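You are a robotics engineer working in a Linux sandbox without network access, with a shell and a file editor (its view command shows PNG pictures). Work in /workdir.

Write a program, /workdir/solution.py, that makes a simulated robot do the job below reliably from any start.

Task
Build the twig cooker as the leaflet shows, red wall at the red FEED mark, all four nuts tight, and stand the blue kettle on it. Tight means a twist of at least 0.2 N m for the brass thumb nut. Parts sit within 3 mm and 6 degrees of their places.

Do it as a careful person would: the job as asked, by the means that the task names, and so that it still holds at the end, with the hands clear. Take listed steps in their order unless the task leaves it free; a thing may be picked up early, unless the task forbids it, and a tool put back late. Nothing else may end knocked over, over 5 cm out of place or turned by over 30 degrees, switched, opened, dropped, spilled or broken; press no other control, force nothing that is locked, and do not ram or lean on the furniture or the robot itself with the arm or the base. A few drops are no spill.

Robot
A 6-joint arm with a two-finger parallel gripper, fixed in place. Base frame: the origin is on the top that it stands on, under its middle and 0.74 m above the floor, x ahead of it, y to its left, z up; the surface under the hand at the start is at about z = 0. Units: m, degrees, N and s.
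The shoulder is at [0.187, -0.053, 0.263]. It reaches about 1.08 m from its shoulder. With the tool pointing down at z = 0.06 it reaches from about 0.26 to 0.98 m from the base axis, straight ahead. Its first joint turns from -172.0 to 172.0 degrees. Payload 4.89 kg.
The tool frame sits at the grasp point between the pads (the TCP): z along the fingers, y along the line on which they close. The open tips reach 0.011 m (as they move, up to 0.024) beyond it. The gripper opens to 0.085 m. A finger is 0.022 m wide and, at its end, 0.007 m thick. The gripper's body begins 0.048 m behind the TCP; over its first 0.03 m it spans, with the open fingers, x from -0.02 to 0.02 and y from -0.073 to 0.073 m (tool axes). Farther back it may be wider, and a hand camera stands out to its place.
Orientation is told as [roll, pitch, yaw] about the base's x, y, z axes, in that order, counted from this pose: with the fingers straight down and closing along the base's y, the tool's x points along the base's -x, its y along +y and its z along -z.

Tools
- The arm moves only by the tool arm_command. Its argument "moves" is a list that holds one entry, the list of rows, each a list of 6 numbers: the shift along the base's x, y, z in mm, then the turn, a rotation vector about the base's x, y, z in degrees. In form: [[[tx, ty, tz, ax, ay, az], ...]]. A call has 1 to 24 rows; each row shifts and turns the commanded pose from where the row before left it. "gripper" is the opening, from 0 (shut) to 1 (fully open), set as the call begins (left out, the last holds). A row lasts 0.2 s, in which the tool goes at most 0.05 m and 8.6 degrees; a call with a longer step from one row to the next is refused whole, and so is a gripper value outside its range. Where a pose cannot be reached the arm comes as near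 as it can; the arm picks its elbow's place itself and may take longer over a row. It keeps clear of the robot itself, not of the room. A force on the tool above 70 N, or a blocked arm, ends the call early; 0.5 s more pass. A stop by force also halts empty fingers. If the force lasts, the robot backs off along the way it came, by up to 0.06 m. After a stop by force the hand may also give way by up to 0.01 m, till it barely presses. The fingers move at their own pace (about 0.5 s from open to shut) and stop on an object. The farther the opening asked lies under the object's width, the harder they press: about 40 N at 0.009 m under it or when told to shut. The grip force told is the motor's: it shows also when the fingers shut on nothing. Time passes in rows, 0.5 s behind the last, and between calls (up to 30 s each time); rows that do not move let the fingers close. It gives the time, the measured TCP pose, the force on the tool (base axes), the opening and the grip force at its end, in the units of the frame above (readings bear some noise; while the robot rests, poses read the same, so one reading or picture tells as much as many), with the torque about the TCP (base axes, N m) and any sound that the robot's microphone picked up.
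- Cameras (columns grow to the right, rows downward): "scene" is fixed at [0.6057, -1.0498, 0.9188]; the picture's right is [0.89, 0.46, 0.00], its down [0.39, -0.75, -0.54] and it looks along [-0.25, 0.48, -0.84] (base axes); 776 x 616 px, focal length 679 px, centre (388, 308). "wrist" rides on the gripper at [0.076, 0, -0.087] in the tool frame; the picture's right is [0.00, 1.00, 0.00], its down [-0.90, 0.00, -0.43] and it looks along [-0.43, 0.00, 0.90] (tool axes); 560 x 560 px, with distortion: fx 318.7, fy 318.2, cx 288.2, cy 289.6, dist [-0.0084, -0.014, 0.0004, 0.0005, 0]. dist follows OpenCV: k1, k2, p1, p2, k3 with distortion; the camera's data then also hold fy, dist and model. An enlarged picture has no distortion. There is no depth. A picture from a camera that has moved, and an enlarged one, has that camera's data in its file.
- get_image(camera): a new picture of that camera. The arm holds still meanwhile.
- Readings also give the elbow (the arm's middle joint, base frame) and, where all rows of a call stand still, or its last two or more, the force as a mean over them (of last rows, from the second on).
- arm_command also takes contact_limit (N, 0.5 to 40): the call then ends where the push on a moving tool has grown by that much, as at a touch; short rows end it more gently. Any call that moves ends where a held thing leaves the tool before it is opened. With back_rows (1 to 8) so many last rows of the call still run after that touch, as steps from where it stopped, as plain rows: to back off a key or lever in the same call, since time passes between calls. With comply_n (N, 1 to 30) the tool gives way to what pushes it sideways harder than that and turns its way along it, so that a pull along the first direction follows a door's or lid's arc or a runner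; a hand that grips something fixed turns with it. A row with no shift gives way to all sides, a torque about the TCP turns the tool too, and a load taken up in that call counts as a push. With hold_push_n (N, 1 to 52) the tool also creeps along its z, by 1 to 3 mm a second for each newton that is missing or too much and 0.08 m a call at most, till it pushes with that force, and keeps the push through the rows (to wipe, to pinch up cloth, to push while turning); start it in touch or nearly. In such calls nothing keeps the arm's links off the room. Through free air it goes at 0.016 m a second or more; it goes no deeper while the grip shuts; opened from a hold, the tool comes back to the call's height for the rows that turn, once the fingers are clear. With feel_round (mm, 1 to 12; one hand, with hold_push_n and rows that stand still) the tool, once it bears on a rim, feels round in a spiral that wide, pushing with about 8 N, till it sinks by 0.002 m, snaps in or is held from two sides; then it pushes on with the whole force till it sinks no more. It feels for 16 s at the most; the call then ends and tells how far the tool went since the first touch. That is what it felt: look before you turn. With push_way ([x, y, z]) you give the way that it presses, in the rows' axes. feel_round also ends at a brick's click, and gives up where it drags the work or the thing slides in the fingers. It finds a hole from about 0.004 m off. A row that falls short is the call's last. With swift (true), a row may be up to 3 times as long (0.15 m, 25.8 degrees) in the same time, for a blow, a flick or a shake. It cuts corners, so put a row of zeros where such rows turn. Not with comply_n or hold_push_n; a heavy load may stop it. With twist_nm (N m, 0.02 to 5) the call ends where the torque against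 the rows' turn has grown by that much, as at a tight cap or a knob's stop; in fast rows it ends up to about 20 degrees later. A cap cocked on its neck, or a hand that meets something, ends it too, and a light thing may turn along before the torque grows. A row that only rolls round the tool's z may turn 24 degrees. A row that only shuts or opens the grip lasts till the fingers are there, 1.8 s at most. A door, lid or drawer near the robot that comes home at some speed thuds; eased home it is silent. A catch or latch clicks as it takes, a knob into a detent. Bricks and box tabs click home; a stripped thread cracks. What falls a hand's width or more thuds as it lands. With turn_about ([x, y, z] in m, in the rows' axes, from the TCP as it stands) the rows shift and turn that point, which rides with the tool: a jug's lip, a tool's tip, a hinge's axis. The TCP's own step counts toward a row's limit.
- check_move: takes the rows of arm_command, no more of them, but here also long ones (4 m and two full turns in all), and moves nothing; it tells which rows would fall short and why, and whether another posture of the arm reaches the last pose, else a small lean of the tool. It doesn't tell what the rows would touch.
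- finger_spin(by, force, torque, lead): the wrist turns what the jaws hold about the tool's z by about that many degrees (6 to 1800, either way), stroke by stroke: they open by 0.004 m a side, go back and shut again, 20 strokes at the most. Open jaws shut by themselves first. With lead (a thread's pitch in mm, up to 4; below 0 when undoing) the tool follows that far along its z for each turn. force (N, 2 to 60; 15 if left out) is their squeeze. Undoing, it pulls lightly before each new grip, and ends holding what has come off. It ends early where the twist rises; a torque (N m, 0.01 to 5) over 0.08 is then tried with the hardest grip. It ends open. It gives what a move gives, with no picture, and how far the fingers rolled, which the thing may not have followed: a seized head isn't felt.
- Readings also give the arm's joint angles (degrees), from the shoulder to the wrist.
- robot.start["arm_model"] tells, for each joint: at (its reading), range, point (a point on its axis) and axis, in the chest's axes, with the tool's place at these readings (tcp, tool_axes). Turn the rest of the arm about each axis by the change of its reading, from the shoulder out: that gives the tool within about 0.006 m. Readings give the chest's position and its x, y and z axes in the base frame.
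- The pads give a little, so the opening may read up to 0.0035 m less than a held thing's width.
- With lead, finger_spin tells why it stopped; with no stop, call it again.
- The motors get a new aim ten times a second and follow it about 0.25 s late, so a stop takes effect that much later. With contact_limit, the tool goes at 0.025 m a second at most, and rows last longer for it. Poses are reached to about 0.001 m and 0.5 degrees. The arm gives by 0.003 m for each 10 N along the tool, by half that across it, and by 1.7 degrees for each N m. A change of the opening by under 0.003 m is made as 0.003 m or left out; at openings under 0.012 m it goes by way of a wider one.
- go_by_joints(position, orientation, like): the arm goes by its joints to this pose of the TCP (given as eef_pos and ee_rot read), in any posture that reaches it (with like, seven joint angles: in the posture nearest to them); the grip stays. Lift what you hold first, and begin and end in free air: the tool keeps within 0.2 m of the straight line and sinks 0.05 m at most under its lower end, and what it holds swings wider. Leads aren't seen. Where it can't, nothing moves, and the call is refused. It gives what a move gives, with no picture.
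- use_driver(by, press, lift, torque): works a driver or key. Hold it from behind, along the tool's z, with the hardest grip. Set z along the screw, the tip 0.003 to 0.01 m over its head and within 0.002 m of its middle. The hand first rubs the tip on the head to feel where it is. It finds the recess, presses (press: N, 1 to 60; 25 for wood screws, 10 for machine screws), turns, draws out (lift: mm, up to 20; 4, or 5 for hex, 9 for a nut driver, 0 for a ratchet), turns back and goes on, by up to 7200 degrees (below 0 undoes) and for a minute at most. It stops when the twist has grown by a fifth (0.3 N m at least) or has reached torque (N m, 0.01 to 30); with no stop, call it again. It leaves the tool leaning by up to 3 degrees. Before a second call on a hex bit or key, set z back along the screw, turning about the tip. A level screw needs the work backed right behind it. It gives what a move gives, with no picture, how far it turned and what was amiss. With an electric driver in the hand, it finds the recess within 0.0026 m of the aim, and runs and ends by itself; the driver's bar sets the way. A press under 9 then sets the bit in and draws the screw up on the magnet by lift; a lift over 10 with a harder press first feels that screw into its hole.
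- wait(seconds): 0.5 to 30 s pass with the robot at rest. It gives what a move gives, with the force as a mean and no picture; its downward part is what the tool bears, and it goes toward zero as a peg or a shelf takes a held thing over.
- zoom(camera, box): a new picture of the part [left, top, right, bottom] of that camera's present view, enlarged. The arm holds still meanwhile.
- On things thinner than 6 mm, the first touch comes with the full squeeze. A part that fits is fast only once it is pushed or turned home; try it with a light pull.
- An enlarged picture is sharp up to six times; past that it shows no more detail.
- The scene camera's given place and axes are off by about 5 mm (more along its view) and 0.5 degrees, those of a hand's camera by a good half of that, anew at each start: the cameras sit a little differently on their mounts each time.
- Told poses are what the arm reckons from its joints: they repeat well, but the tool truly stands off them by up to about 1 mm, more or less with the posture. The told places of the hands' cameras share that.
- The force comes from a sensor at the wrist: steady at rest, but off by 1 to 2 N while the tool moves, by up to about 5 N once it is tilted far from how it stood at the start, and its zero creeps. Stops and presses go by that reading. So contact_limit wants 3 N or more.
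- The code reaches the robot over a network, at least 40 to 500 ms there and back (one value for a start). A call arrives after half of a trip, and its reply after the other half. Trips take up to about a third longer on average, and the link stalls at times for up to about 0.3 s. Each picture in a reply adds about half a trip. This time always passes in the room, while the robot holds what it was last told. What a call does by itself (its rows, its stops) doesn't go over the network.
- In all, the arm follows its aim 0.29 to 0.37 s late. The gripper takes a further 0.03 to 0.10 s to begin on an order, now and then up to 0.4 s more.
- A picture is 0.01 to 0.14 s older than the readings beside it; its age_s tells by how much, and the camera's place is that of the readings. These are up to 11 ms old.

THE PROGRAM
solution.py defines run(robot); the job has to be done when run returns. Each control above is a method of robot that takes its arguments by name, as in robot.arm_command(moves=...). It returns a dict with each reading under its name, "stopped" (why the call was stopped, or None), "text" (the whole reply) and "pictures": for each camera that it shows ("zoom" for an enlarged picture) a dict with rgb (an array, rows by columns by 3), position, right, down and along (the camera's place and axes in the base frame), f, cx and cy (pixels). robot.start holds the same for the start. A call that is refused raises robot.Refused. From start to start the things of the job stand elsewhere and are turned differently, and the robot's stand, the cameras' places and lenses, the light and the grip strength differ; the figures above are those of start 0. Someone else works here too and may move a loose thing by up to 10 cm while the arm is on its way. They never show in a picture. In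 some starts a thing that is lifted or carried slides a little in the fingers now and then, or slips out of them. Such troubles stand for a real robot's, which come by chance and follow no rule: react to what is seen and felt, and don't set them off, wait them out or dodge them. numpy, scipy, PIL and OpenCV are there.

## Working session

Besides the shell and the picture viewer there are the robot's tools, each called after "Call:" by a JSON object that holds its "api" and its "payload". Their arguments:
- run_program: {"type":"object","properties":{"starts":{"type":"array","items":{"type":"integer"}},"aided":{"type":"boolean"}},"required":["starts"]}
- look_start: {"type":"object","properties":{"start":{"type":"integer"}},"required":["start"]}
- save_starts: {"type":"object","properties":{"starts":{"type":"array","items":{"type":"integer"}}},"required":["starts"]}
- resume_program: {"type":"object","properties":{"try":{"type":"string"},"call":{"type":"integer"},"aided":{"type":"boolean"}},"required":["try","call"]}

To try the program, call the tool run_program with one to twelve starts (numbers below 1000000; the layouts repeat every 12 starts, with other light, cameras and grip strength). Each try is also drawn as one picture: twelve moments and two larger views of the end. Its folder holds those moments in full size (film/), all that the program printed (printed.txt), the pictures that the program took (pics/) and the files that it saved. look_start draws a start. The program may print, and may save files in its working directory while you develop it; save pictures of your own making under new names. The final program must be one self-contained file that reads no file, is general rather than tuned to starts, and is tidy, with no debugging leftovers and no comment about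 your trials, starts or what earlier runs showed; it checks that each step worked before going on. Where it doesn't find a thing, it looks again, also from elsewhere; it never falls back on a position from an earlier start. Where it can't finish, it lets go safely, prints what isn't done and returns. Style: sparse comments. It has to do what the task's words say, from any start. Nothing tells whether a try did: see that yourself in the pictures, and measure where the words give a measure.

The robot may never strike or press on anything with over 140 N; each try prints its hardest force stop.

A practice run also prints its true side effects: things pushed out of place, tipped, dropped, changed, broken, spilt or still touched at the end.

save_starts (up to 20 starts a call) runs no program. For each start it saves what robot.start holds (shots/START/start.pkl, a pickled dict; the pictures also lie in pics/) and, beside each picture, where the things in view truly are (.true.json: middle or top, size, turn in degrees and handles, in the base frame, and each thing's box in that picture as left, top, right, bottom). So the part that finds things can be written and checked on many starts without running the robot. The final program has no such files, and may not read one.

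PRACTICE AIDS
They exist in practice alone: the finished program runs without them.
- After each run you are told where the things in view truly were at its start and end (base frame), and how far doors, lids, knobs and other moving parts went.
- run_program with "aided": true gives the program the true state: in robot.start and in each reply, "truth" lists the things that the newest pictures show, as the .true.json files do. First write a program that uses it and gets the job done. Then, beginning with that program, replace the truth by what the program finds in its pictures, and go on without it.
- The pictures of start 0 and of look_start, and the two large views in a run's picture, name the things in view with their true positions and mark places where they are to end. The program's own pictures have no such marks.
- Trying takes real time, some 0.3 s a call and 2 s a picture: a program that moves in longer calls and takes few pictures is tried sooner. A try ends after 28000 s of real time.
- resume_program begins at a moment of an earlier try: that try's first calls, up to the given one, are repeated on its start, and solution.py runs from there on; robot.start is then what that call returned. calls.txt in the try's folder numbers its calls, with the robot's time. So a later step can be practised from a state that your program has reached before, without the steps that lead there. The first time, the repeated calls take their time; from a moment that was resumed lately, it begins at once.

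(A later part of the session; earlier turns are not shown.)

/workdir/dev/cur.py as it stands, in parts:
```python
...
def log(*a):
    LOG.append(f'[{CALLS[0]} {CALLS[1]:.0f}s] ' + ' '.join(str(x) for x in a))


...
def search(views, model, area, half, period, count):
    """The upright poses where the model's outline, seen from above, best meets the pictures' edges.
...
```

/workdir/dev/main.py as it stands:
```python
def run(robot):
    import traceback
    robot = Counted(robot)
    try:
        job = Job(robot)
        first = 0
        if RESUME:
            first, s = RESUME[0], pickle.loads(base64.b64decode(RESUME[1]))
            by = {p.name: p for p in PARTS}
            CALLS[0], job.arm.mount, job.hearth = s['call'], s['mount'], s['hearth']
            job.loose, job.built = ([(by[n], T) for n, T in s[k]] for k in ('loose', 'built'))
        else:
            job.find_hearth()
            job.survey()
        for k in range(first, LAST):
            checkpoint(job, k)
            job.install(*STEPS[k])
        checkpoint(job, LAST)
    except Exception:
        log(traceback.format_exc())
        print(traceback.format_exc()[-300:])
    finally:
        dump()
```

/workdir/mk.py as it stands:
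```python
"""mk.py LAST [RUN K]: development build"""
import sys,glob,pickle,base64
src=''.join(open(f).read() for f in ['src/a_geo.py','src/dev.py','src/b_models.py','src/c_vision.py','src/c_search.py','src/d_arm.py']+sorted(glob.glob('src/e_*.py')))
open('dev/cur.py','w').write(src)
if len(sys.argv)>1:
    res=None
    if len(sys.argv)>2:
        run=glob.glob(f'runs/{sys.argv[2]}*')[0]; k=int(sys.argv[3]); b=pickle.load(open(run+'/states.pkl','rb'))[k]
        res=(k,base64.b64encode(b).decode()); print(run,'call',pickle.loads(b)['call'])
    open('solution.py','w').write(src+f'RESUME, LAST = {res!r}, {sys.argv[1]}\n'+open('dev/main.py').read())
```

```bash
cd /workdir; cat > dev/lg.py <<'E'
"""lg.py RUN step[-step] [-s]: compact log of steps"""
import sys,re,glob
run=(glob.glob(f'/workdir/runs/{sys.argv[1]}') or glob.glob(f'/workdir/runs/{sys.argv[1]}*'))[0]
a,*b=sys.argv[2].split(':'); a=int(a); b=int(b[0]) if b else a
k=-1
for l in open(run+'/log.txt'):
    m=re.search(r'CHECKPOINT (\d+)',l)
    if m: k=int(m.group(1))
    if not a<=k<=b: continue
    if 'mean force' in l and len(l)<75: continue
    if ('] send' in l and '-s' not in sys.argv and 'stop None' in l) or '>> arm_command stopped' in l or ('] spot' in l and '-p' not in sys.argv): continue
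    l=re.sub(r'(\d+\.\d\d\d\d)\d+',r'\1',l.rstrip())
    if '] fit' in l and ('in hand' in l or 'placed' in l or 'hearth' in l): l=re.sub(r'\([^)]*\) ','',l,1)
    if '] send' in l and '-s' not in sys.argv: l=re.sub(r' w [\d.]+ stop.*',' STOP',l) if 'force on the tool changed' in l else l
    print(l[:int(sys.argv[-1]) if sys.argv[-1].isdigit() and len(sys.argv)>3 else 200])
E
python dev/lg.py 009_start15 4:5; python dev/lg.py 009_start15 10 -s; python dev/lg.py 009_start6 10; grep -c 'hold_push' runs/009*/log.txt
```

```text
[123 226s] CHECKPOINT 4
[123 226s] plan ash pan 7.6 (39.60 39.60 31.00 | 180.00 0.00 135.00) (0.00 0.00 12.00 | 0.00 0.00 -30.00) (6.4283, 0.6794, 5.1370) (2.2366, 0.4187, 30.7179) 0.0220 0.0042
[125 231s] fit pan_edges (820.38 164.73 0.36 | 0.00 0.00 46.29) 1.0 shot 38
[128 236s] fit pan_edges (821.13 164.78 0.69 | 0.00 -0.00 46.29) 1.0 shot 39
[129 238s] hold vs nominal (-0.68 0.55 -0.79 | 0.10 0.00 0.11)
[131 240s] fit pan_edges 0.96 shot 40 in hand (0.00 -0.68 -1.12 | -0.66 0.62 -0.00)
[135 247s] fit hearth 0.7 shot 41 (0.17 -0.10 0.03 | -0.00 0.00 0.01)
[136 247s] fit pan_edges 0.23 shot 42 in hand (0.07 -0.02 -0.20 | 0.24 0.20 0.00)
[137 249s] lined up 1 [-0.2797  0.1273 -0.499 ] [0.0461 0.113  0.0187]
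[138 249s] fit pan_edges 0.15 shot 43 in hand (0.10 -0.02 -0.18 | 0.19 0.21 0.00)
[139 252s] bottom (0.46 -0.09 12.80 | -0.08 -0.10 -30.02)
[140 254s] send 13 {'contact_limit': 6} [0.573  0.1543 0.0425] F [0.2 0.3 1.1] M [0.01, 0.01, 0.02] STOP
[140 254s] bottom (0.54 -0.39 10.60 | -0.15 -0.02 -30.02)
[143 257s] fit pan_edges 0.04 shot 44 placed (0.06 -4.59 15.05 | -0.00 -0.00 -30.00)
[143 257s] CHECKPOINT 5
[143 257s] plan grate 0.22 (0.00 0.00 37.00 | 180.00 0.00 165.00) (0.00 0.00 30.00 | 0.00 0.00 0.00) (13.7740, 0.7682, 8.8901) (-3.4573, 0.3814, -34.9760) 0.0587 0.0095
[145 261s] fit grate_edges (871.35 337.02 0.44 | -0.00 -0.00 19.83) 0.97 shot 45
[148 266s] fit grate_edges (871.50 336.99 0.59 | -0.00 0.00 19.83) 0.95 shot 46
[149 268s] hold vs nominal (-0.29 -0.23 0.51 | -0.10 -0.10 0.27)
[151 270s] fit grate_edges 0.95 shot 47 in hand (-0.38 -0.30 0.40 | -0.10 -0.07 0.31)
[155 278s] fit hearth 0.84 shot 48 (0.47 -0.30 -0.05 | 0.00 0.00 0.00)
[156 278s] fit grate_edges 0.96 shot 49 in hand (-0.38 -0.15 0.09 | -0.14 -0.02 0.31)
[159 284s] lined up 3 [-0.1     0.1542  0.101 ] [-0.0541  0.1102 -0.2813]
[160 284s] fit grate_edges 0.96 shot 50 in hand (-0.13 0.02 0.55 | -0.23 0.01 0.29)
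[161 288s] bottom (0.02 -0.37 30.00 | -0.11 0.01 0.28)
[162 290s] send 12 {'contact_limit': 6} [0.5458 0.1048 0.068 ] F [-0.6  0.4 -1.3] M [-0.04, -0.07, 0.03] STOP
[162 290s] bottom (0.10 -0.18 30.00 | -0.04 -0.11 0.28)
[165 293s] fit grate_edges 1.0 shot 51 placed (0.18 -0.29 29.32 | 0.00 0.00 -0.11)
[263 463s] CHECKPOINT 10
[263 463s] plan top plate 0.08 (30.97 30.97 29.00 | 180.00 0.00 135.00) (0.00 0.00 112.00 | 0.00 0.00 0.00) (18.9103, 0.5767, 16.0406) (1.7280, 0.4073, 0.2093) 0.0298 0.0086
[264 467s] send 12 {'gripper': 0.2352} [0.6571 0.3463 0.1785] F [-0.2 -0.1 -0.2] M [0.06, -0.05, -0.02] w 0.0206 stop None
[265 467s] fit plate_edges (659.39 302.75 1.24 | -0.00 -0.00 47.91) 1.0 shot 80
[266 469s] send 6 {} [0.6567 0.3461 0.0653] F [0.1 0.1 0.8] M [0.02, 0.0, -0.02] w 0.0206 stop None
[267 472s] send 8 {'contact_limit': 6} [0.6576 0.3464 0.0303] F [-0.1  0.3  0.4] M [-0.01, -0.01, 0.01] w 0.0206 stop None
[268 472s] fit plate_edges (659.57 302.65 1.35 | -0.00 -0.00 47.90) 0.82 shot 81
[269 474s] send 2 {'gripper': 0.0} [0.6576 0.3464 0.0304] F [-0.3  0.3  0.6] M [-0.05, -0.02, 0.0] w 0.0059 stop None
[269 474s] hold vs nominal (0.24 0.00 0.05 | -0.10 0.10 -0.00)
[270 476s] send 6 {} [0.6576 0.3468 0.0597] F [-0.1  0.4 -4.8] M [0.14, -0.01, -0.04] w 0.0059 stop None
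[271 476s] fit plate_edges 0.92 shot 82 in hand (0.80 -0.40 -0.00 | -1.02 -0.23 -0.06)
[272 478s] send 6 {} [0.6574 0.3468 0.1852] F [ 0.1 -0.2 -4.5] M [0.23, 0.01, -0.03] w 0.0059 stop None
[273 481s] send 9 {} [0.5452 0.1481 0.1841] F [-0.1  0.7 -4.1] M [0.11, 0.01, -0.01] w 0.0059 stop None
[274 482s] send 1 {} [0.5442 0.1493 0.1798] F [ 0.2  0.  -3.9] M [0.22, 0.05, 0.01] w 0.0059 stop None
[275 482s] fit hearth 1.0 shot 83 (-0.00 0.21 0.00 | -0.00 -0.00 0.03)
[276 482s] fit plate_edges 0.56 shot 84 in hand (0.16 0.02 0.11 | -1.13 0.52 0.02)
[277 484s] send 4 {} [0.5447 0.1487 0.1636] F [ 0.   0.1 -3.9] M [0.19, 0.01, 0.0] w 0.0059 stop None
[278 486s] send 4 {} [0.544  0.1488 0.1637] F [-0.1  0.4 -3.7] M [0.15, -0.01, -0.01] w 0.0059 stop None
[279 488s] send 4 {} [0.5446 0.1482 0.1639] F [-0.2  0.3 -3.8] M [0.15, -0.01, 0.0] w 0.0059 stop None
[280 489s] send 4 {} [0.5447 0.1485 0.1641] F [ 0.   0.2 -3.8] M [0.16, 0.02, -0.01] w 0.0059 stop None
[280 489s] lined up 4 [-0.0805  0.2279 -0.1754] [0.0984 0.0277 0.1187]
[281 489s] fit plate_edges 0.52 shot 85 in hand (0.33 -0.19 0.21 | -1.22 0.39 0.05)
[282 494s] send 17 {'contact_limit': 4} [0.5447 0.1482 0.1502] F [-0.1 -0.1 -3.8] M [0.23, -0.03, 0.01] w 0.0059 stop None
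[282 494s] bottom (-0.29 -0.46 120.28 | -0.16 -0.02 -0.12)
[283 495s] send 2 {'contact_limit': 8} [0.5447 0.1488 0.1463] F [-0.3  0.  -3.2] M [0.18, -0.04, 0.02] w 0.0059 stop None
[284 498s] send 17 {'contact_limit': 6} [0.5446 0.1489 0.1426] F [ 0.   0.1 -1.4] M [0.02, 0.05, 0.0] w 0.0059 stop stopped in row 8: the force on the tool changed by as much as was asked; the command
[284 498s] bottom (0.08 0.03 112.83 | -0.30 0.12 -0.12)
[285 499s] send 2 {'gripper': 0.2352} [0.5446 0.1488 0.1426] F [ 0.4 -0.1  0.6] M [0.03, 0.06, -0.02] w 0.0199 stop None
[286 500s] send 2 {} [0.5447 0.1488 0.2025] F [ 0.1  0.4 -0.4] M [-0.04, 0.01, -0.02] w 0.0199 stop None
[287 500s] fit plate_edges 0.68 shot 86 placed (-0.36 0.65 112.05 | -0.00 -0.00 -0.12)
[285 488s] CHECKPOINT 10
[285 488s] plan top plate 0.36 (30.97 30.97 29.00 | 180.00 0.00 -45.00) (0.00 0.00 112.00 | 0.00 0.00 90.00) (-88.5275, 0.1897, 29.4683) (-80.7833, 0.4995, -42.3680) 0.0142 0.0086
[287 491s] fit plate_edges (240.31 -306.81 -0.19 | -0.00 0.00 107.08) 1.0 shot 80
[290 496s] fit plate_edges (240.16 -306.92 -0.36 | -0.00 0.00 107.03) 0.96 shot 81
[291 497s] hold vs nominal (0.37 -0.21 0.46 | 0.10 0.10 0.27)
[293 499s] fit plate_edges 0.85 shot 82 in hand (0.61 -0.15 0.36 | 0.68 -0.14 -0.42)
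[297 506s] fit hearth 1.0 shot 83 (-0.00 0.17 0.00 | -0.00 -0.00 0.01)
[298 506s] fit plate_edges 0.7 shot 84 in hand (-0.92 0.22 0.36 | 0.74 0.20 -0.51)
[300 510s] lined up 2 [-0.17   -0.0299 -0.4884] [-0.0498 -0.0292 -0.0153]
[301 510s] fit plate_edges 0.62 shot 85 in hand (-1.02 0.22 0.38 | 0.84 0.32 -0.49)
[302 514s] bottom (-0.23 0.13 120.41 | 0.02 -0.09 89.92)
[304 518s] send 17 {'contact_limit': 6} [ 0.286  -0.5549  0.1414] F [-0.5 -0.3 -2.5] M [-0.1, -0.01, -0.03] STOP
[304 518s] bottom (0.61 -0.20 112.54 | -0.12 0.19 89.92)
[307 520s] fit plate_edges 0.73 shot 86 placed (0.38 -0.31 112.00 | -0.00 0.00 90.41)
runs/009_start12/log.txt:0
runs/009_start15/log.txt:1
runs/009_start6/log.txt:1/workdir/dev/lg.py:13: DeprecationWarning: 'count' is passed as positional argument
  if '] fit' in l and ('in hand' in l or 'placed' in l or 'hearth' in l): l=re.sub(r'\([^)]*\) ','',l,1)
/workdir/dev/lg.py:13: DeprecationWarning: 'count' is passed as positional argument
  if '] fit' in l and ('in hand' in l or 'placed' in l or 'hearth' in l): l=re.sub(r'\([^)]*\) ','',l,1)
/workdir/dev/lg.py:13: DeprecationWarning: 'count' is passed as positional argument
  if '] fit' in l and ('in hand' in l or 'placed' in l or 'hearth' in l): l=re.sub(r'\([^)]*\) ','',l,1)
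```

```bash
cd /workdir; sed -i "s/,'',l,1)/,'',l,count=1)/" dev/lg.py; python dev/ov.py 009_start15 40 43 44 50 56 57 58 78 83 85 86 15
```

```text
(no output)
```

View /workdir/v/a.png

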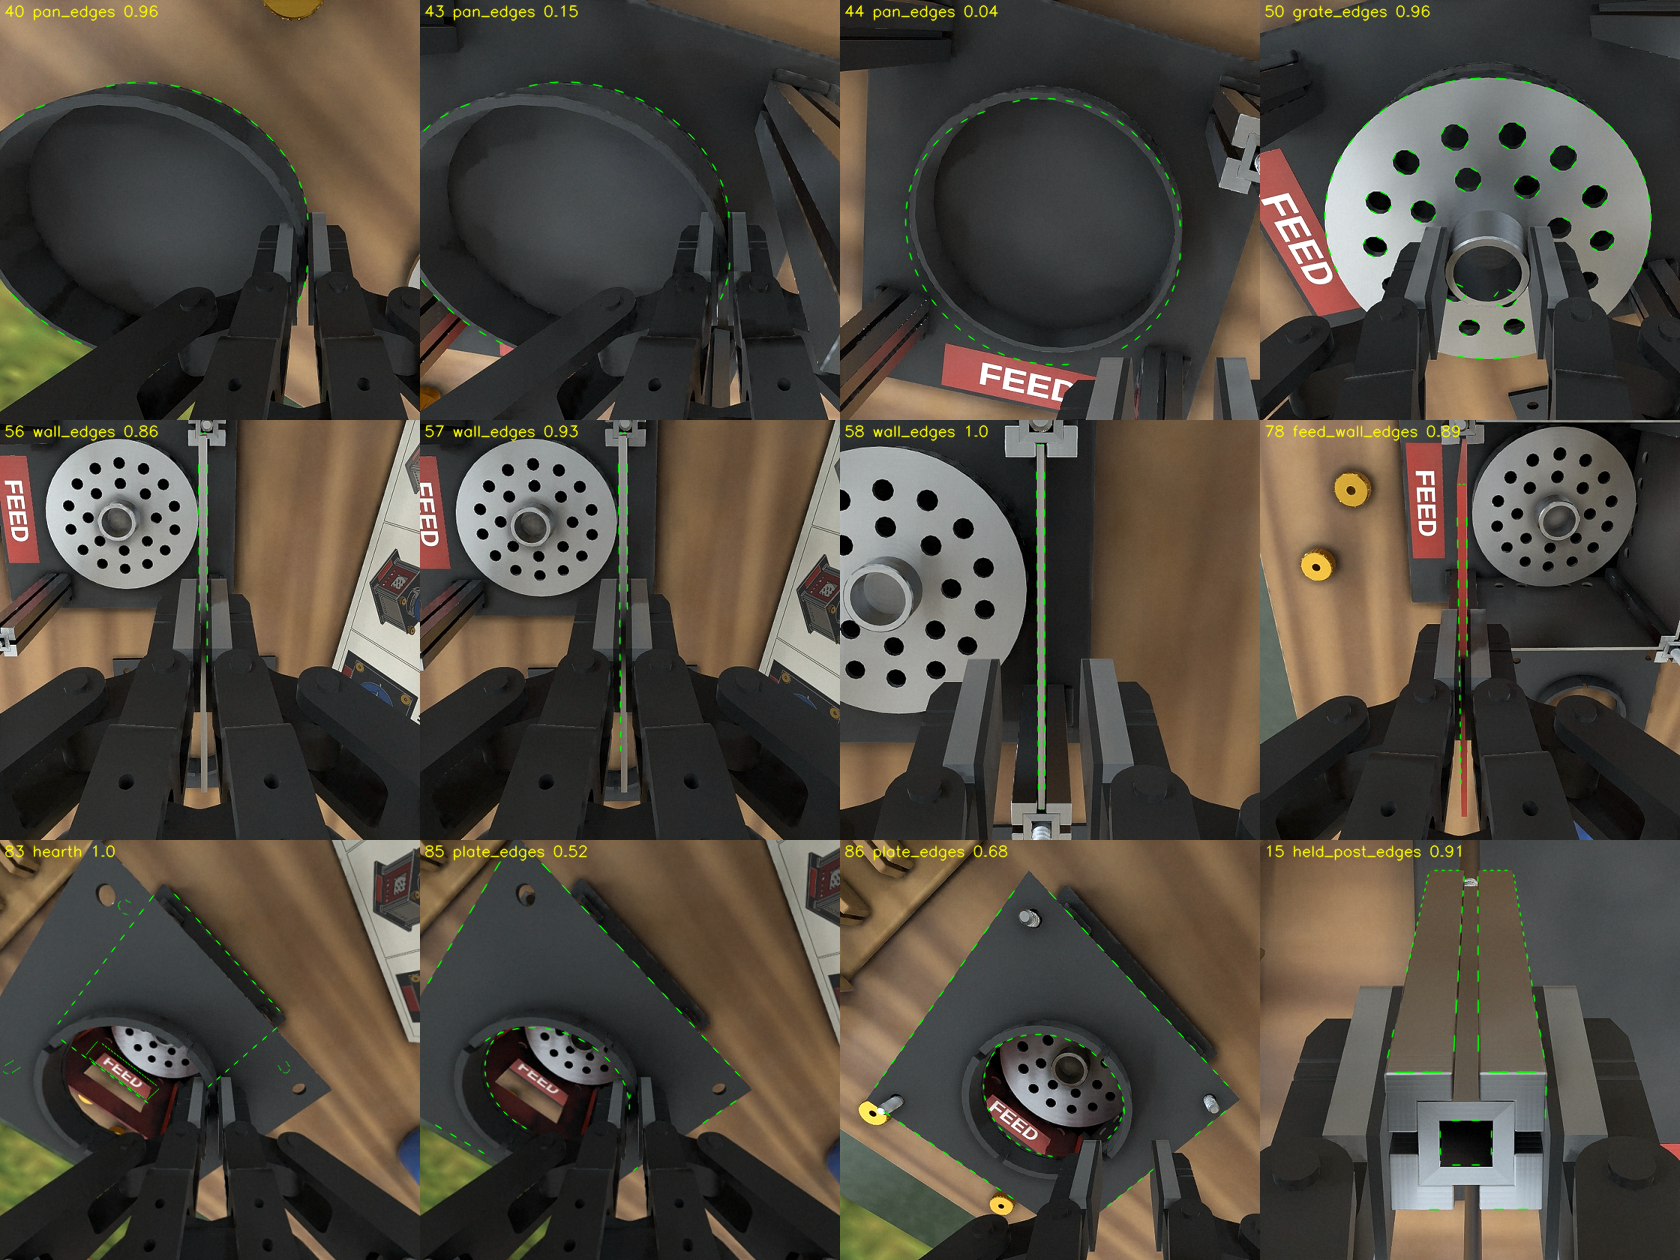

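```bash
cd /workdir; python mk.py 18 009_start15 11; tail -2 runs/009_start15/calls.txt
```

```text
runs/009_start15 call 287
286 500.2 s arm_command
287 500.4 s zoom
```

Call:
{"api": "resume_program", "payload": {"try": "009_start15", "call": 287}}

```text
start 15: the program ran to its end; ended at 1906 s after 206 calls; force stops 0; side effects: none; picture: runs/010_start15/film.png
truly, at the start (base frame, m): cooker hearth middle [0.554, 0.098, 0.065], turned 47.0 degrees; grooved post middle [0.33, -0.225, 0.062], turned 49.0 degrees; grooved post middle [0.362, -0.187, 0.062], turned 49.0 degrees; grooved post middle [0.276, -0.179, 0.062], turned 49.0 degrees; grooved post middle [0.309, -0.141, 0.062], turned 49.0 degrees; feed wall middle [0.419, -0.069, 0.06], turned 37.0 degrees; vented wall middle [0.389, -0.029, 0.06], turned 37.0 degrees; vented wall middle [0.359, 0.011, 0.06], turned 37.0 degrees; vented wall middle [0.329, 0.051, 0.06], turned 37.0 degrees; ash pan middle [0.821, 0.166, 0.012], turned 49.0 degrees; fire grate middle [0.872, 0.338, 0.014], turned 20.0 degrees; top plate middle [0.66, 0.303, 0.01], turned 48.0 degrees; pot bar middle [0.48, -0.15, 0.022], turned 37.0 degrees; pot bar middle [0.45, -0.11, 0.022], turned 37.0 degrees; blue billy kettle middle [0.728, 0.491, 0.06], turned 135.0 degrees; brass thumb nut middle [0.606, -0.088, 0.009], turned 35.0 degrees
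truly, at the end (base frame, m): cooker hearth middle [0.552, 0.098, 0.065], turned 46.0 degrees; grooved post middle [0.636, 0.108, 0.062], turned 134.0 degrees; grooved post middle [0.546, 0.014, 0.062], turned 48.0 degrees; grooved post middle [0.542, 0.197, 0.062], turned 134.0 degrees; feed wall middle [0.591, 0.061, 0.062], turned 46.0 degrees; vented wall middle [0.588, 0.152, 0.062], turned -44.0 degrees; fire grate middle [0.545, 0.105, 0.044], turned 46.0 degrees; top plate middle [0.544, 0.106, 0.121], turned 46.0 degrees; pot bar middle [0.544, 0.106, 0.135], turned 46.0 degrees; pot bar middle [0.544, 0.106, 0.135], turned -44.0 degrees; blue billy kettle middle [0.551, 0.114, 0.206], turned 47.0 degrees; brass thumb nut middle [0.453, 0.104, 0.124], turned -139.0 degrees; brass thumb nut middle [0.542, 0.198, 0.124], turned -64.0 degrees; brass thumb nut middle [0.636, 0.108, 0.124], turned 43.0 degrees; brass thumb nut middle [0.546, 0.014, 0.124], turned -158.0 degrees; slotted block middle [0.405, -0.05, 0.016], turned 37.0 degrees
```

```bash
cd /workdir; python dev/lg.py 010 11:12 600
```

```text
[287 0s] CHECKPOINT 11
[287 0s] plan nut 2.97 (0.00 0.00 29.00 | 180.00 0.00 105.00) (-65.00 65.00 114.50 | 0.00 0.00 30.00) (-23.2464, 0.4359, 10.2352) (-4.6411, 0.3100, -6.1598) 0.0249 0.0066
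[289 504s] fit nut_edges (605.17 -88.48 0.10 | 0.00 0.00 41.51) 1.0 shot 0
[292 509s] fit nut_edges (605.84 -88.95 -0.31 | 0.00 0.00 41.51) 0.81 shot 1
[293 511s] hold vs nominal (-0.75 -0.16 0.41 | -0.20 0.00 -0.01)
[295 513s] fit nut_edges 0.71 shot 2 in hand (-0.47 -0.70 0.38 | 0.51 -0.03 -0.00)
[299 519s] fit hearth 1.0 shot 3 (0.45 -0.03 0.01 | 0.00 -0.00 0.09)
[300 519s] fit nut_edges 0.69 shot 4 in hand (-0.28 -0.27 0.54 | 0.41 -0.86 -0.00)
[303 525s] lined up 3 [-0.2503  0.1061 -0.1587] [ 0.1009 -0.0723  0.1186]
[304 525s] fit nut_edges 0.62 shot 5 in hand (-0.15 -0.66 0.41 | 0.46 -0.79 -0.00)
[305 530s] send 24 {'contact_limit': 4} [0.454  0.103  0.1495] F [ 0.9  0.3 -1.8] M [0.06, -0.02, -0.01] STOP
[305 530s] bottom (-64.50 65.27 119.46 | 0.07 0.02 29.88)
[306 593s]    >> finger_spin mean force: [-0.23, 0.4, -0.01] | fingers rolled: 1060.0 | strokes: 7
[306 593s] bottom (-64.72 65.26 117.56 | 0.69 0.59 -130.01) None 0.0364 [-0.4  0.3  0.1]
[308 654s]    >> finger_spin mean force: [0.06, 0.3, 0.07] | fingers rolled: 900.0 | strokes: 6
[308 654s] bottom (-64.54 65.07 113.36 | 0.75 -0.01 -130.42) None 0.0371 [-0.1  0.4  0.1]
[310 703s]    >> finger_spin mean force: [-0.19, 0.02, 0.06] | fingers rolled: 444.0 | strokes: 5 | stopped: it turns too hard, or the strokes slip, at about 0.31 N m
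[310 703s] bottom (-64.68 64.95 111.26 | 0.04 -0.53 -59.72) it turns too hard, or the strokes slip, at about 0.31 N m 0.0364 [-0.6  0.   0. ]
[312 774s]    >> finger_spin mean force: [-0.08, -0.25, 0.27] | fingers rolled: 677.0 | strokes: 7
[312 774s] bottom (-64.54 65.28 109.16 | -0.59 -0.18 -16.82) None 0.0367 [ 0.  -0.2  0. ]
[314 842s]    >> finger_spin mean force: [-0.53, -0.12, -0.07] | fingers rolled: 830.0 | strokes: 8
[314 842s] bottom (-63.64 66.14 109.06 | -0.26 -0.49 -125.32) None 0.0371 [-0.6 -0.2 -0.2]
[318 845s] fit nut_edges 0.64 shot 11 placed (-63.47 65.08 118.37 | -0.00 -0.00 30.00)
[318 845s] CHECKPOINT 12
[318 845s] plan nut 4.31 (0.00 0.00 29.00 | 180.00 0.00 -90.00) (65.00 65.00 114.50 | 0.00 0.00 -90.00) (-13.8081, 0.4695, -145.3264) (7.2744, 0.4228, -39.2442) 0.0181 0.0066
[321 856s] fit nut_edges (644.87 -5.76 0.90 | 0.00 0.00 41.52) 0.56 shot 12
[324 861s] fit nut_edges (644.93 -5.41 0.54 | 0.00 0.00 41.52) 0.5 shot 13
[325 863s] hold vs nominal (-0.17 0.21 0.36 | -0.00 0.10 -0.22)
[327 865s] fit nut_edges 0.65 shot 14 in hand (-0.46 0.58 0.53 | -0.23 -0.74 0.00)
[331 872s] fit hearth 1.0 shot 15 (0.00 0.39 0.00 | -0.00 0.00 -0.00)
[332 872s] fit nut_edges 0.67 shot 16 in hand (0.02 -0.00 1.16 | 0.07 -0.36 -0.00)
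[337 881s] lined up 5 [ 0.0906  0.2188 -0.4005] [ 0.0709 -0.0438  0.1187]
[338 881s] fit nut_edges 0.61 shot 17 in hand (0.03 -0.12 1.18 | 0.08 -0.44 -0.00)
[339 886s] send 24 {'contact_limit': 4} [0.5431 0.1967 0.151 ] F [-0.1  0.7  0.5] M [-0.05, 0.0, 0.0] STOP
[339 886s] bottom (64.78 65.06 121.00 | -0.08 -0.02 -90.12)
[340 950s]    >> finger_spin mean force: [-0.16, 0.37, 0.03] | fingers rolled: 1080.0 | strokes: 7
[340 950s] bottom (65.62 65.17 118.50 | 0.38 0.02 89.38) None 0.0374 [-0.1  0.3  0.1]
[342 1011s]    >> finger_spin mean force: [-0.16, -0.03, 0.13] | fingers rolled: 910.0 | strokes: 6
[342 1011s] bottom (65.29 65.42 114.40 | -0.42 -0.39 79.48) None 0.0371 [-0.3 -0.1  0.2]
[344 1084s]    >> finger_spin mean force: [-0.17, -0.18, 0.17] | fingers rolled: 546.0 | strokes: 8 | stopped: the twist at the wrist rose to the torque asked for
[344 1084s] bottom (65.24 65.72 110.80 | 0.03 0.10 -132.02) the twist at the wrist rose to the torque asked for 0.0374 [-0.2  0.1  0.3]
[348 1087s] fit nut_edges 0.64 shot 21 placed (62.75 67.11 117.68 | 0.00 -0.00 -90.00)
```

```bash
cd /workdir && ls && wc -l src/*.py dev/*.py mk.py && cat src/a_geo.py src/b_models.py
```

```text
dev
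mk.py
mont.py
pics
runs
shots
solution.py
src
start0
v
    89 src/a_geo.py
   122 src/b_models.py
    51 src/c_search.py
   104 src/c_vision.py
   131 src/d_arm.py
    58 src/dev.py
    55 src/e_parts.py
   203 src/e_z_job.py
    46 dev/base0.py
   813 dev/cur.py
    19 dev/e1.py
    42 dev/e2.py
    23 dev/e3.py
    58 dev/e4.py
    29 dev/e5.py
    15 dev/lg.py
    29 dev/m1.py
    29 dev/m2.py
    62 dev/m3.py
    16 dev/m4.py
    33 dev/m5.py
    11 dev/m6.py
    23 dev/main.py
    38 dev/ov.py
    13 dev/t1.py
    15 dev/t2.py
    28 dev/t3.py
    21 dev/t4.py
    11 dev/t5.py
    95 dev/v0.py
    10 mk.py
  2292 total
"""Builds the twig cooker as its leaflet shows and stands the kettle on it.

Poses are 4 x 4 matrices in the base frame. A part's frame lies at the middle of its underside.
"""
import copy
from dataclasses import dataclass
from functools import cache

import cv2
import numpy as np
from scipy.ndimage import gaussian_filter1d
from scipy.spatial.transform import Rotation

UP = np.array([0.0, 0.0, 1.0])


class Trouble(Exception):
    """A step did not work."""


def pose(x=0.0, y=0.0, z=0.0, yaw=0.0, pitch=0.0, roll=0.0):
    T = np.eye(4)
    T[:3, :3] = Rotation.from_euler('xyz', [roll, pitch, yaw], degrees=True).as_matrix()
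    T[:3, 3] = x, y, z
    return T


def nudge(v):
    T = np.eye(4)
    T[:3, :3] = cv2.Rodrigues(np.array(v[3:6], float))[0]
    T[:3, 3] = v[:3]
    return T


def moved(T, shift):
    T = T.copy()
    T[:3, 3] += shift
    return T


def apply(T, points):
    return np.asarray(points, float) @ T[:3, :3].T + T[:3, 3]


def turn_between(A, B):
    return Rotation.from_matrix(B[:3, :3] @ A[:3, :3].T).as_rotvec(degrees=True)


def yaw_of(T):
    return np.degrees(np.arctan2(-T[0, 1], T[1, 1]))


def apart(A, B):
    return norm(A[:2, 3] - B[:2, 3])


def block(hx, hy, z0, z1, x=0.0, y=0.0):
    return np.array([[(x - hx, y - hy, z0), (x + hx, y + hy, z1)]])


def filled(boxes, pitch=0.012):
    """Points that fill the boxes."""
    grids = [np.meshgrid(*(np.linspace(a, b, int((b - a) / pitch) + 2) for a, b in zip(*box))) for box in boxes]
    return np.vstack([np.reshape(grid, (3, -1)).T for grid in grids])


inv, norm = np.linalg.inv, np.linalg.norm
DOWN = np.diag([-1.0, 1.0, -1.0, 1.0])
CAMERA = pose(0.076, 0, -0.087, pitch=-25.5) @ pose(yaw=90)


def hand_boxes(width):
    """Boxes in the tool frame that hold the fingers, the body and (last) the camera."""
    tip, h = 0.024 - 0.013 * (max(width, 0) / 0.085) ** 2.5, width / 2
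    finger = [((-0.012, h, tip - 0.04), (0.012, h + 0.014, tip)),
              ((-0.016, h + 0.004, tip - 0.07), (0.016, h + 0.022, tip - 0.03)),
              ((-0.02, h * 0.6, -0.09), (0.02, h * 0.5 + 0.04, tip - 0.052)),
              ((-0.02, 0, -0.09), (0.02, 0.073, -0.048))]
    other = [((a[0], -b[1], a[2]), (b[0], -a[1], b[2])) for a, b in finger]
    rest = [((-0.048, -0.038, -0.24), (0.038, 0.038, -0.075)), ((0.04, -0.013, -0.13), (0.1, 0.013, -0.083))]
    return np.array(finger + other + rest)


def clearance(tool, width, points):
    boxes, q = hand_boxes(width), apply(inv(tool), points)
    q = q[norm(q, axis=1) < 0.2, None]
    return np.maximum(boxes[:, 0] - q, q - boxes[:, 1]).max(2).min(initial=1.0)


# Outlines. A row is a piece of edge: middle, run, outward direction, and the colour mix that is
# greater inside than outside (all zero: any contrast). They depend on the eye's place in the part's frame.

GREY, STEEL, RED, BRASS, BLUE, LIGHT, ANY = np.array(
    [(-0.7, 0, 0.7), (0, 0, 1), (0.45, -0.9, 0.45), (0, 0.7, -0.7), (-0.5, 0, 0.5), (0.4, 0.4, 0.2), (0, 0, 0)])
ROD, ROD_TOP, FLOOR, POST_TOP, PLATE_TOP = 0.065, 0.129, 0.012, 0.112, 0.1145
RODS = [(-ROD, ROD), (ROD, ROD), (ROD, -ROD), (-ROD, -ROD)]


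def line(a, b, out, hue, n):
    a, b = np.array(a, float), np.array(b, float)
    return np.c_[a + np.outer((np.arange(n) + 0.5) / n, b - a), np.tile(np.r_[(b - a) / n, out, hue], (n, 1))]


def ring(x, y, z, r, hue, n):
    a = (np.arange(n) + 0.5) * 2 * np.pi / n
    out = np.c_[np.cos(a), np.sin(a), 0 * a]
    return np.c_[out * r + (x, y, z), np.cross(UP, out) * 2 * np.pi * r / n, out, np.tile(hue, (n, 1))]


def rectangle(y, z, hx, hy, hue, nx, ny, part=0.9):
    return np.vstack([line((-hx * part, y + s * hy, z), (hx * part, y + s * hy, z), (0, s, 0), hue, nx) for s in (1, -1)]
                     + [line((s * hx, y - hy * part, z), (s * hx, y + hy * part, z), (s, 0, 0), hue, ny) for s in (1, -1)])


def tube(a, b, r, hue, n, eye):
    a, b = np.array(a, float), np.array(b, float)
    out = np.cross(b - a, eye - a)
    out /= norm(out)
    return np.vstack([line(a + s * r * out, b + s * r * out, s * out, hue, n) for s in (1, -1)])


def facing(edges, eye):
    return ((eye - edges[:, :3]) * edges[:, 6:9]).sum(1) > 0


def lowered(edges, which, z):
    edges[which, 2] = z
    return edges


def turned(edges, T):
    return np.c_[apply(T, edges[:, :3]), edges[:, 3:6] @ T[:3, :3].T, edges[:, 6:9] @ T[:3, :3].T, edges[:, 9:]]


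def label_edges(eye):
    return rectangle(-0.0931, FLOOR, 0.0452, 0.01315, RED, 20, 6)


def base_edges(eye):
    base = rectangle(-0.011, 0.01, 0.0881, 0.0991, GREY, 12, 12)
    return np.vstack([label_edges(eye), lowered(base, facing(base, eye), 0.005)])


def rod_edges(eye):
    edges = []
    for x, y in RODS:
        top = ring(x, y, 0.1287, 0.0021, STEEL, 12)
        edges += [tube((x, y, 0.119), (x, y, 0.127), 0.003, STEEL, 4, eye), top[(eye - (x, y, 0)) @ top[:, 6:9].T < -0.03]]
    return np.vstack(edges)


def hearth_edges(eye):
    return np.vstack([base_edges(eye), rod_edges(eye)])


def post_edges(eye):
    side = np.vstack([line((0.01, s * 0.0026, 0.1), (0.01, s * 0.009, 0.1), (1, 0, 0), STEEL, 2) for s in (1, -1)]
                     + [line((0.00325, -0.0025, 0.1), (0.00325, 0.0025, 0.1), (1, 0, 0), -STEEL, 2)])
    return np.vstack([turned(side, pose(yaw=a)) for a in (0, 90, 180, 270)])


def held_post_edges(eye):
    face = [line((0.01, y, 0.002), (0.01, y, 0.098), (0, np.sign(y), 0), ANY, n)
            for y, n in ((-0.01, 16), (0.01, 16), (-0.0016, 8), (0.0016, 8))]
    face += [line((0.01, s * 0.0024, z), (0.01, s * 0.0092, z), (0, 0, 1), ANY, 4) for s in (1, -1) for z in (0, 0.1)]
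    face = turned(np.vstack(face), pose(yaw=90 * round(np.arctan2(eye[1], eye[0]) * 2 / np.pi)))
    return np.vstack([face, post_edges(eye)]) if eye[2] > 0.135 else face


def pan_edges(eye):
    rim = ring(0, 0, 0.024, 0.0577, GREY, 48)
    return lowered(rim, facing(rim, eye), 0)


def grate_edges(eye):
    holes = [ring(r * np.cos(a), r * np.sin(a), 0.009, 0.0042, -STEEL, 4)
             for n, r in ((14, 0.041), (8, 0.026)) for a in np.arange(n) * 2 * np.pi / n]
    return np.vstack([ring(0, 0, 0.009, 0.058, STEEL, 48)] + holes)


def wall_edges(eye):
    return rectangle(0, 0.099, 0.0582, 0.00105, STEEL, 20, 2)


def feed_wall_edges(eye):
    top = rectangle(0, 0.099, 0.0582, 0.00105, RED, 20, 2)
    if abs(eye[1]) < 0.03 * eye[2]:
        return top
    ends = [line((s * 0.0582, 0, 0.03), (s * 0.0582, 0, 0.096), (s, 0, 0), RED, 8) for s in (1, -1)]
    return np.vstack([top[top[:, 7] * eye[1] < 0], *ends])


def plate_edges(eye):
    rim, flue = rectangle(0, 0.0022, 0.0781, 0.0781, GREY, 14, 14), ring(0, 0, 0, 0.0417, -GREY, 36)
    return np.vstack([lowered(rim, facing(rim, eye), 0), lowered(flue, facing(flue, eye), 0.019)])


def nut_edges(eye):
    return np.vstack([ring(0, 0, 0.018, 0.012, BRASS, 24), ring(0, 0, 0.018, 0.0032, -BRASS, 12)])


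def bar_edges(eye):
    return rectangle(0, 0.024, 0.06, 0.0015, STEEL, 20, 2)


def kettle_edges(eye):
    body = ring(0, 0, 0.042, 0.0522, BLUE, 40)
    return np.vstack([lowered(body, facing(body, eye), 0.003), tube((-0.021, 0, 0.112), (0.021, 0, 0.112), 0.007, -STEEL, 8, eye),
                      tube((0.057, 0, 0.041), (0.067, 0, 0.055), 0.0055, BLUE, 4, eye)])
```

```bash
cd /workdir && cat src/c_vision.py src/c_search.py
```

```text
class View:
    """A picture with its camera's pose, and with the things that hide part of it."""

    def __init__(self, picture, mount=np.eye(4)):
        rgb = picture['rgb']
        self.f, self.centre = picture['f'], np.array([picture['cx'], picture['cy']]) - 0.5
        if picture.get('dist') is not None:
            K = np.array([[self.f, 0, self.centre[0]], [0, self.f, self.centre[1]], [0, 0, 1]])
            told = K * [1, 1, 1]
            told[1, 1] = picture.get('fy', self.f)
            rgb = cv2.undistort(rgb, told, np.array(picture['dist'], float), None, K)
        self.rgb = rgb.astype(np.float32)
        u, _, vt = np.linalg.svd(np.c_[picture['right'], picture['down'], picture['along']])
        self.told = np.eye(4)
        self.told[:3, :3], self.told[:3, 3] = u @ vt, picture['position']
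        self.camera, self.blinds = self.told @ mount, []

    def past(self, T, boxes):
        view = copy.copy(self)
        view.blinds = self.blinds + [(inv(T), boxes)]
        return view

    def project(self, points, camera=None):
        camera = self.camera if camera is None else camera
        q = (points - camera[:3, 3]) @ camera[:3, :3]
        return q[..., :2] / np.maximum(q[..., 2:], 1e-3) * self.f + self.centre

    def sample(self, uv):
        uv = uv.astype(np.float32)
        return cv2.remap(self.rgb, uv[..., 0], uv[..., 1], cv2.INTER_LINEAR, borderMode=cv2.BORDER_REPLICATE)

    def sees(self, points):
        uv = self.project(points)
        seen = ((uv > 4) & (uv < np.array(self.rgb.shape[1::-1]) - 5)).all(-1)
        for back, boxes in self.blinds:
            eye = apply(back, self.camera[:3, 3])
            rays = apply(back, points) - eye + 1e-9
            for low, high in boxes:
                a, b = (low - eye) / rays, (high - eye) / rays
                seen &= np.minimum(a, b).max(-1) > np.minimum(np.maximum(a, b).min(-1), 1)
        return seen

    def outline(self, model, T):
        edges = model(apply(inv(T), self.camera[:3, 3]))
        return edges[self.sees(apply(T, edges[:, :3]))]

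    def match(self, edges, T, reach):
        """For each piece of edge: the best step in the picture within reach pixels, its normal and weight."""
        edges = turned(edges, T)
        uv = self.project(edges[:, :3])
        run = self.project(edges[:, :3] + edges[:, 3:6] / 2) - uv
        normal = run[:, ::-1] * (1, -1) / (norm(run, axis=1, keepdims=True) + 1e-9)
        normal *= np.sign(((self.project(edges[:, :3] + edges[:, 6:9] * 1e-4) - uv) * normal).sum(1, keepdims=True))
        across, along = np.arange(-int(reach) - 5, int(reach) + 5.1, 0.5), np.linspace(-0.8, 0.8, 7)
        grid = uv[:, None, None] + across[:, None] * normal[:, None, None] + along[:, None, None] * run[:, None, None]
        profile = self.sample(grid.reshape(len(uv), -1, 2)).reshape(len(uv), len(along), -1, 3).mean(1)
        slope = -2 * gaussian_filter1d(profile, 1.8, axis=1, order=1)
        step = np.where(edges[:, 9:].any(1)[:, None], (slope * edges[:, None, 9:]).sum(2), norm(slope, axis=2) * 0.7)
        peak = (step[:, 1:-1] >= step[:, :-2]) & (step[:, 1:-1] > step[:, 2:])
        j = (peak * step[:, 1:-1].clip(0) ** 0.5 * np.exp(-(across[1:-1] / reach) ** 2)).argmax(1) + 1
        a, b, c = (step[np.arange(len(j)), j + k] for k in (-1, 0, 1))
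        shift = across[j] + np.clip((a - c) / np.minimum(a - 2 * b + c, -1e-6) / 4, -0.5, 0.5)
        return uv + normal * shift[:, None], normal, np.clip((b - 1) / 3, 0, 1)


def fit(views, model, T, spread, reach=0.004, mount=None):
    """Lays a model's edges on the pictures' edges. spread: how far each of the pose's six freedoms may be off.

    Gives the pose and the share of the outline that was met; with mount, also fits the camera's mount.
    """
    spread = np.r_[spread[:3], np.radians(spread[3:])]
    if mount is not None:
        spread = np.r_[spread, 0.003, 0.003, 0.005, 0.006, 0.006, 0.006]
    x, share = np.zeros(len(spread)), 0.0

    def misses(x):
        at, fix = T @ nudge(x * spread), None if mount is None else mount @ nudge((x * spread)[6:])
        return np.concatenate([((view.project(apply(at, points), None if fix is None else view.told @ fix) - uv) * normal).sum(1)
                               for view, points, uv, normal, _, _ in found])

    for k in (1, 1, 0.6, 0.35, 0.2, 0.1, 0.1):
        at, found = T @ nudge(x * spread), []
        for view in views:
            edges = view.outline(model, at)
            if len(edges):
                pixels = view.f / norm(apply(at, edges[:, :3].mean(0)) - view.camera[:3, 3])
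                near = max(2.0, reach * k * pixels)
                found.append((view, edges[:, :3], *view.match(edges, at, near), np.full(len(edges), near / 3)))
        if sum(len(f[1]) for f in found) < 8:
            return (T, 0.0) if mount is None else (T, 0.0, mount)
        weight, scale = (np.concatenate([f[i] for f in found]) for i in (4, 5))
        for _ in range(3):
            r = misses(x)
            J = np.array([(misses(x + d) - r) / 1e-3 for d in np.eye(len(x)) * 1e-3]).T
            w = weight / (scale ** 2 + r ** 2)
            x -= np.linalg.solve(J.T * w @ J + np.eye(len(x)), J.T * w @ r + x)
        share = np.mean((abs(misses(x)) < 1.5) & (weight > 0.2))
        if mount is not None:
            for view in views:
                view.camera = view.told @ mount @ nudge((x * spread)[6:])
    at = T @ nudge(x * spread)
    return (at, share) if mount is None else (at, share, mount @ nudge((x * spread)[6:]))


def search(views, model, area, half, period, count):
    """The upright poses where the model's outline, seen from above, best meets the pictures' edges.

    They lie within half (x, y) of the pose area, and their yaws span period degrees.
    """
    edges = model(np.array([0, 0.01, 10.0]))
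    size = norm(edges[:, :2], axis=1).max()
    cell = np.clip(size / 36, 0.0015, 0.004)
    pad, (nx, ny) = int(size / cell) + 2, (2 * int(h / cell) + 1 for h in half)
    xs, ys = ((np.arange(n + 2 * pad) - n // 2 - pad) * cell for n in (nx, ny))

    @cache
    def slopes(z, hue):
        grid = apply(area, np.dstack(np.broadcast_arrays(xs, ys[:, None], z)))
        layers, eyes = [], np.zeros(grid.shape[:2], np.float32)
        for view in views:
            seen = cv2.resize(view.sees(grid[::6, ::6]).astype(np.float32), eyes.shape[::-1]) > 0.99
            if seen.any():
                box = tuple(slice(i.min(), i.max() + 1) for i in np.nonzero(seen))
                top = cv2.GaussianBlur(view.sample(view.project(grid[box])) @ np.float32(hue), (0, 0), 0.7)
                gx, gy = (cv2.Sobel(top, -1, *d, scale=-0.125) for d in ((1, 0), (0, 1)))
                strength = np.hypot(gx, gy) + 1e-6
                layers.append((box, gx / strength, gy / strength, np.clip(strength / 5 - 0.2, 0, 1) * seen[box]))
                eyes += seen
        return layers, 255 / np.maximum(eyes, 1)

    @cache
    def response(z, hue, way):
        layers, scale = slopes(z, hue)
        total, c, s = np.zeros_like(scale), float(np.cos(way * np.pi / 8)), float(np.sin(way * np.pi / 8))
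        for box, gx, gy, strength in layers:
            total[box] += cv2.dilate(np.clip((gx * c + gy * s) * 5 - 3.8, 0, 1) * strength, np.ones((2, 2)))
        return (total * scale).astype(np.uint16)

    best, yaws = np.zeros((ny, nx), np.uint16), np.zeros((ny, nx), np.float32)
    for yaw in np.arange(-period / 2, period / 2, min(10, np.degrees(1.5 * cell / size))):
        score = np.zeros((ny, nx), np.uint16)
        for edge in turned(edges, pose(yaw=yaw)):
            j, i = np.rint(edge[:2] / cell + 0.5).astype(int) + pad
            way = round(np.arctan2(edge[7], edge[6]) * 8 / np.pi) % 16
            score += response(round(edge[2], 3), tuple(edge[9:]), way)[i:i + ny, j:j + nx]
        yaws[score > best] = yaw
        best = np.maximum(best, score)
    found = []
    for _ in range(count):
        i, j = np.unravel_index(best.argmax(), best.shape)
        found.append((area @ pose(xs[j + pad], ys[i + pad], 0, yaws[i, j]), best[i, j] / 255 / len(edges)))
        cv2.circle(best, (int(j), int(i)), int(min(size, 0.02) / cell) + 2, 0, -1)
    return found
```

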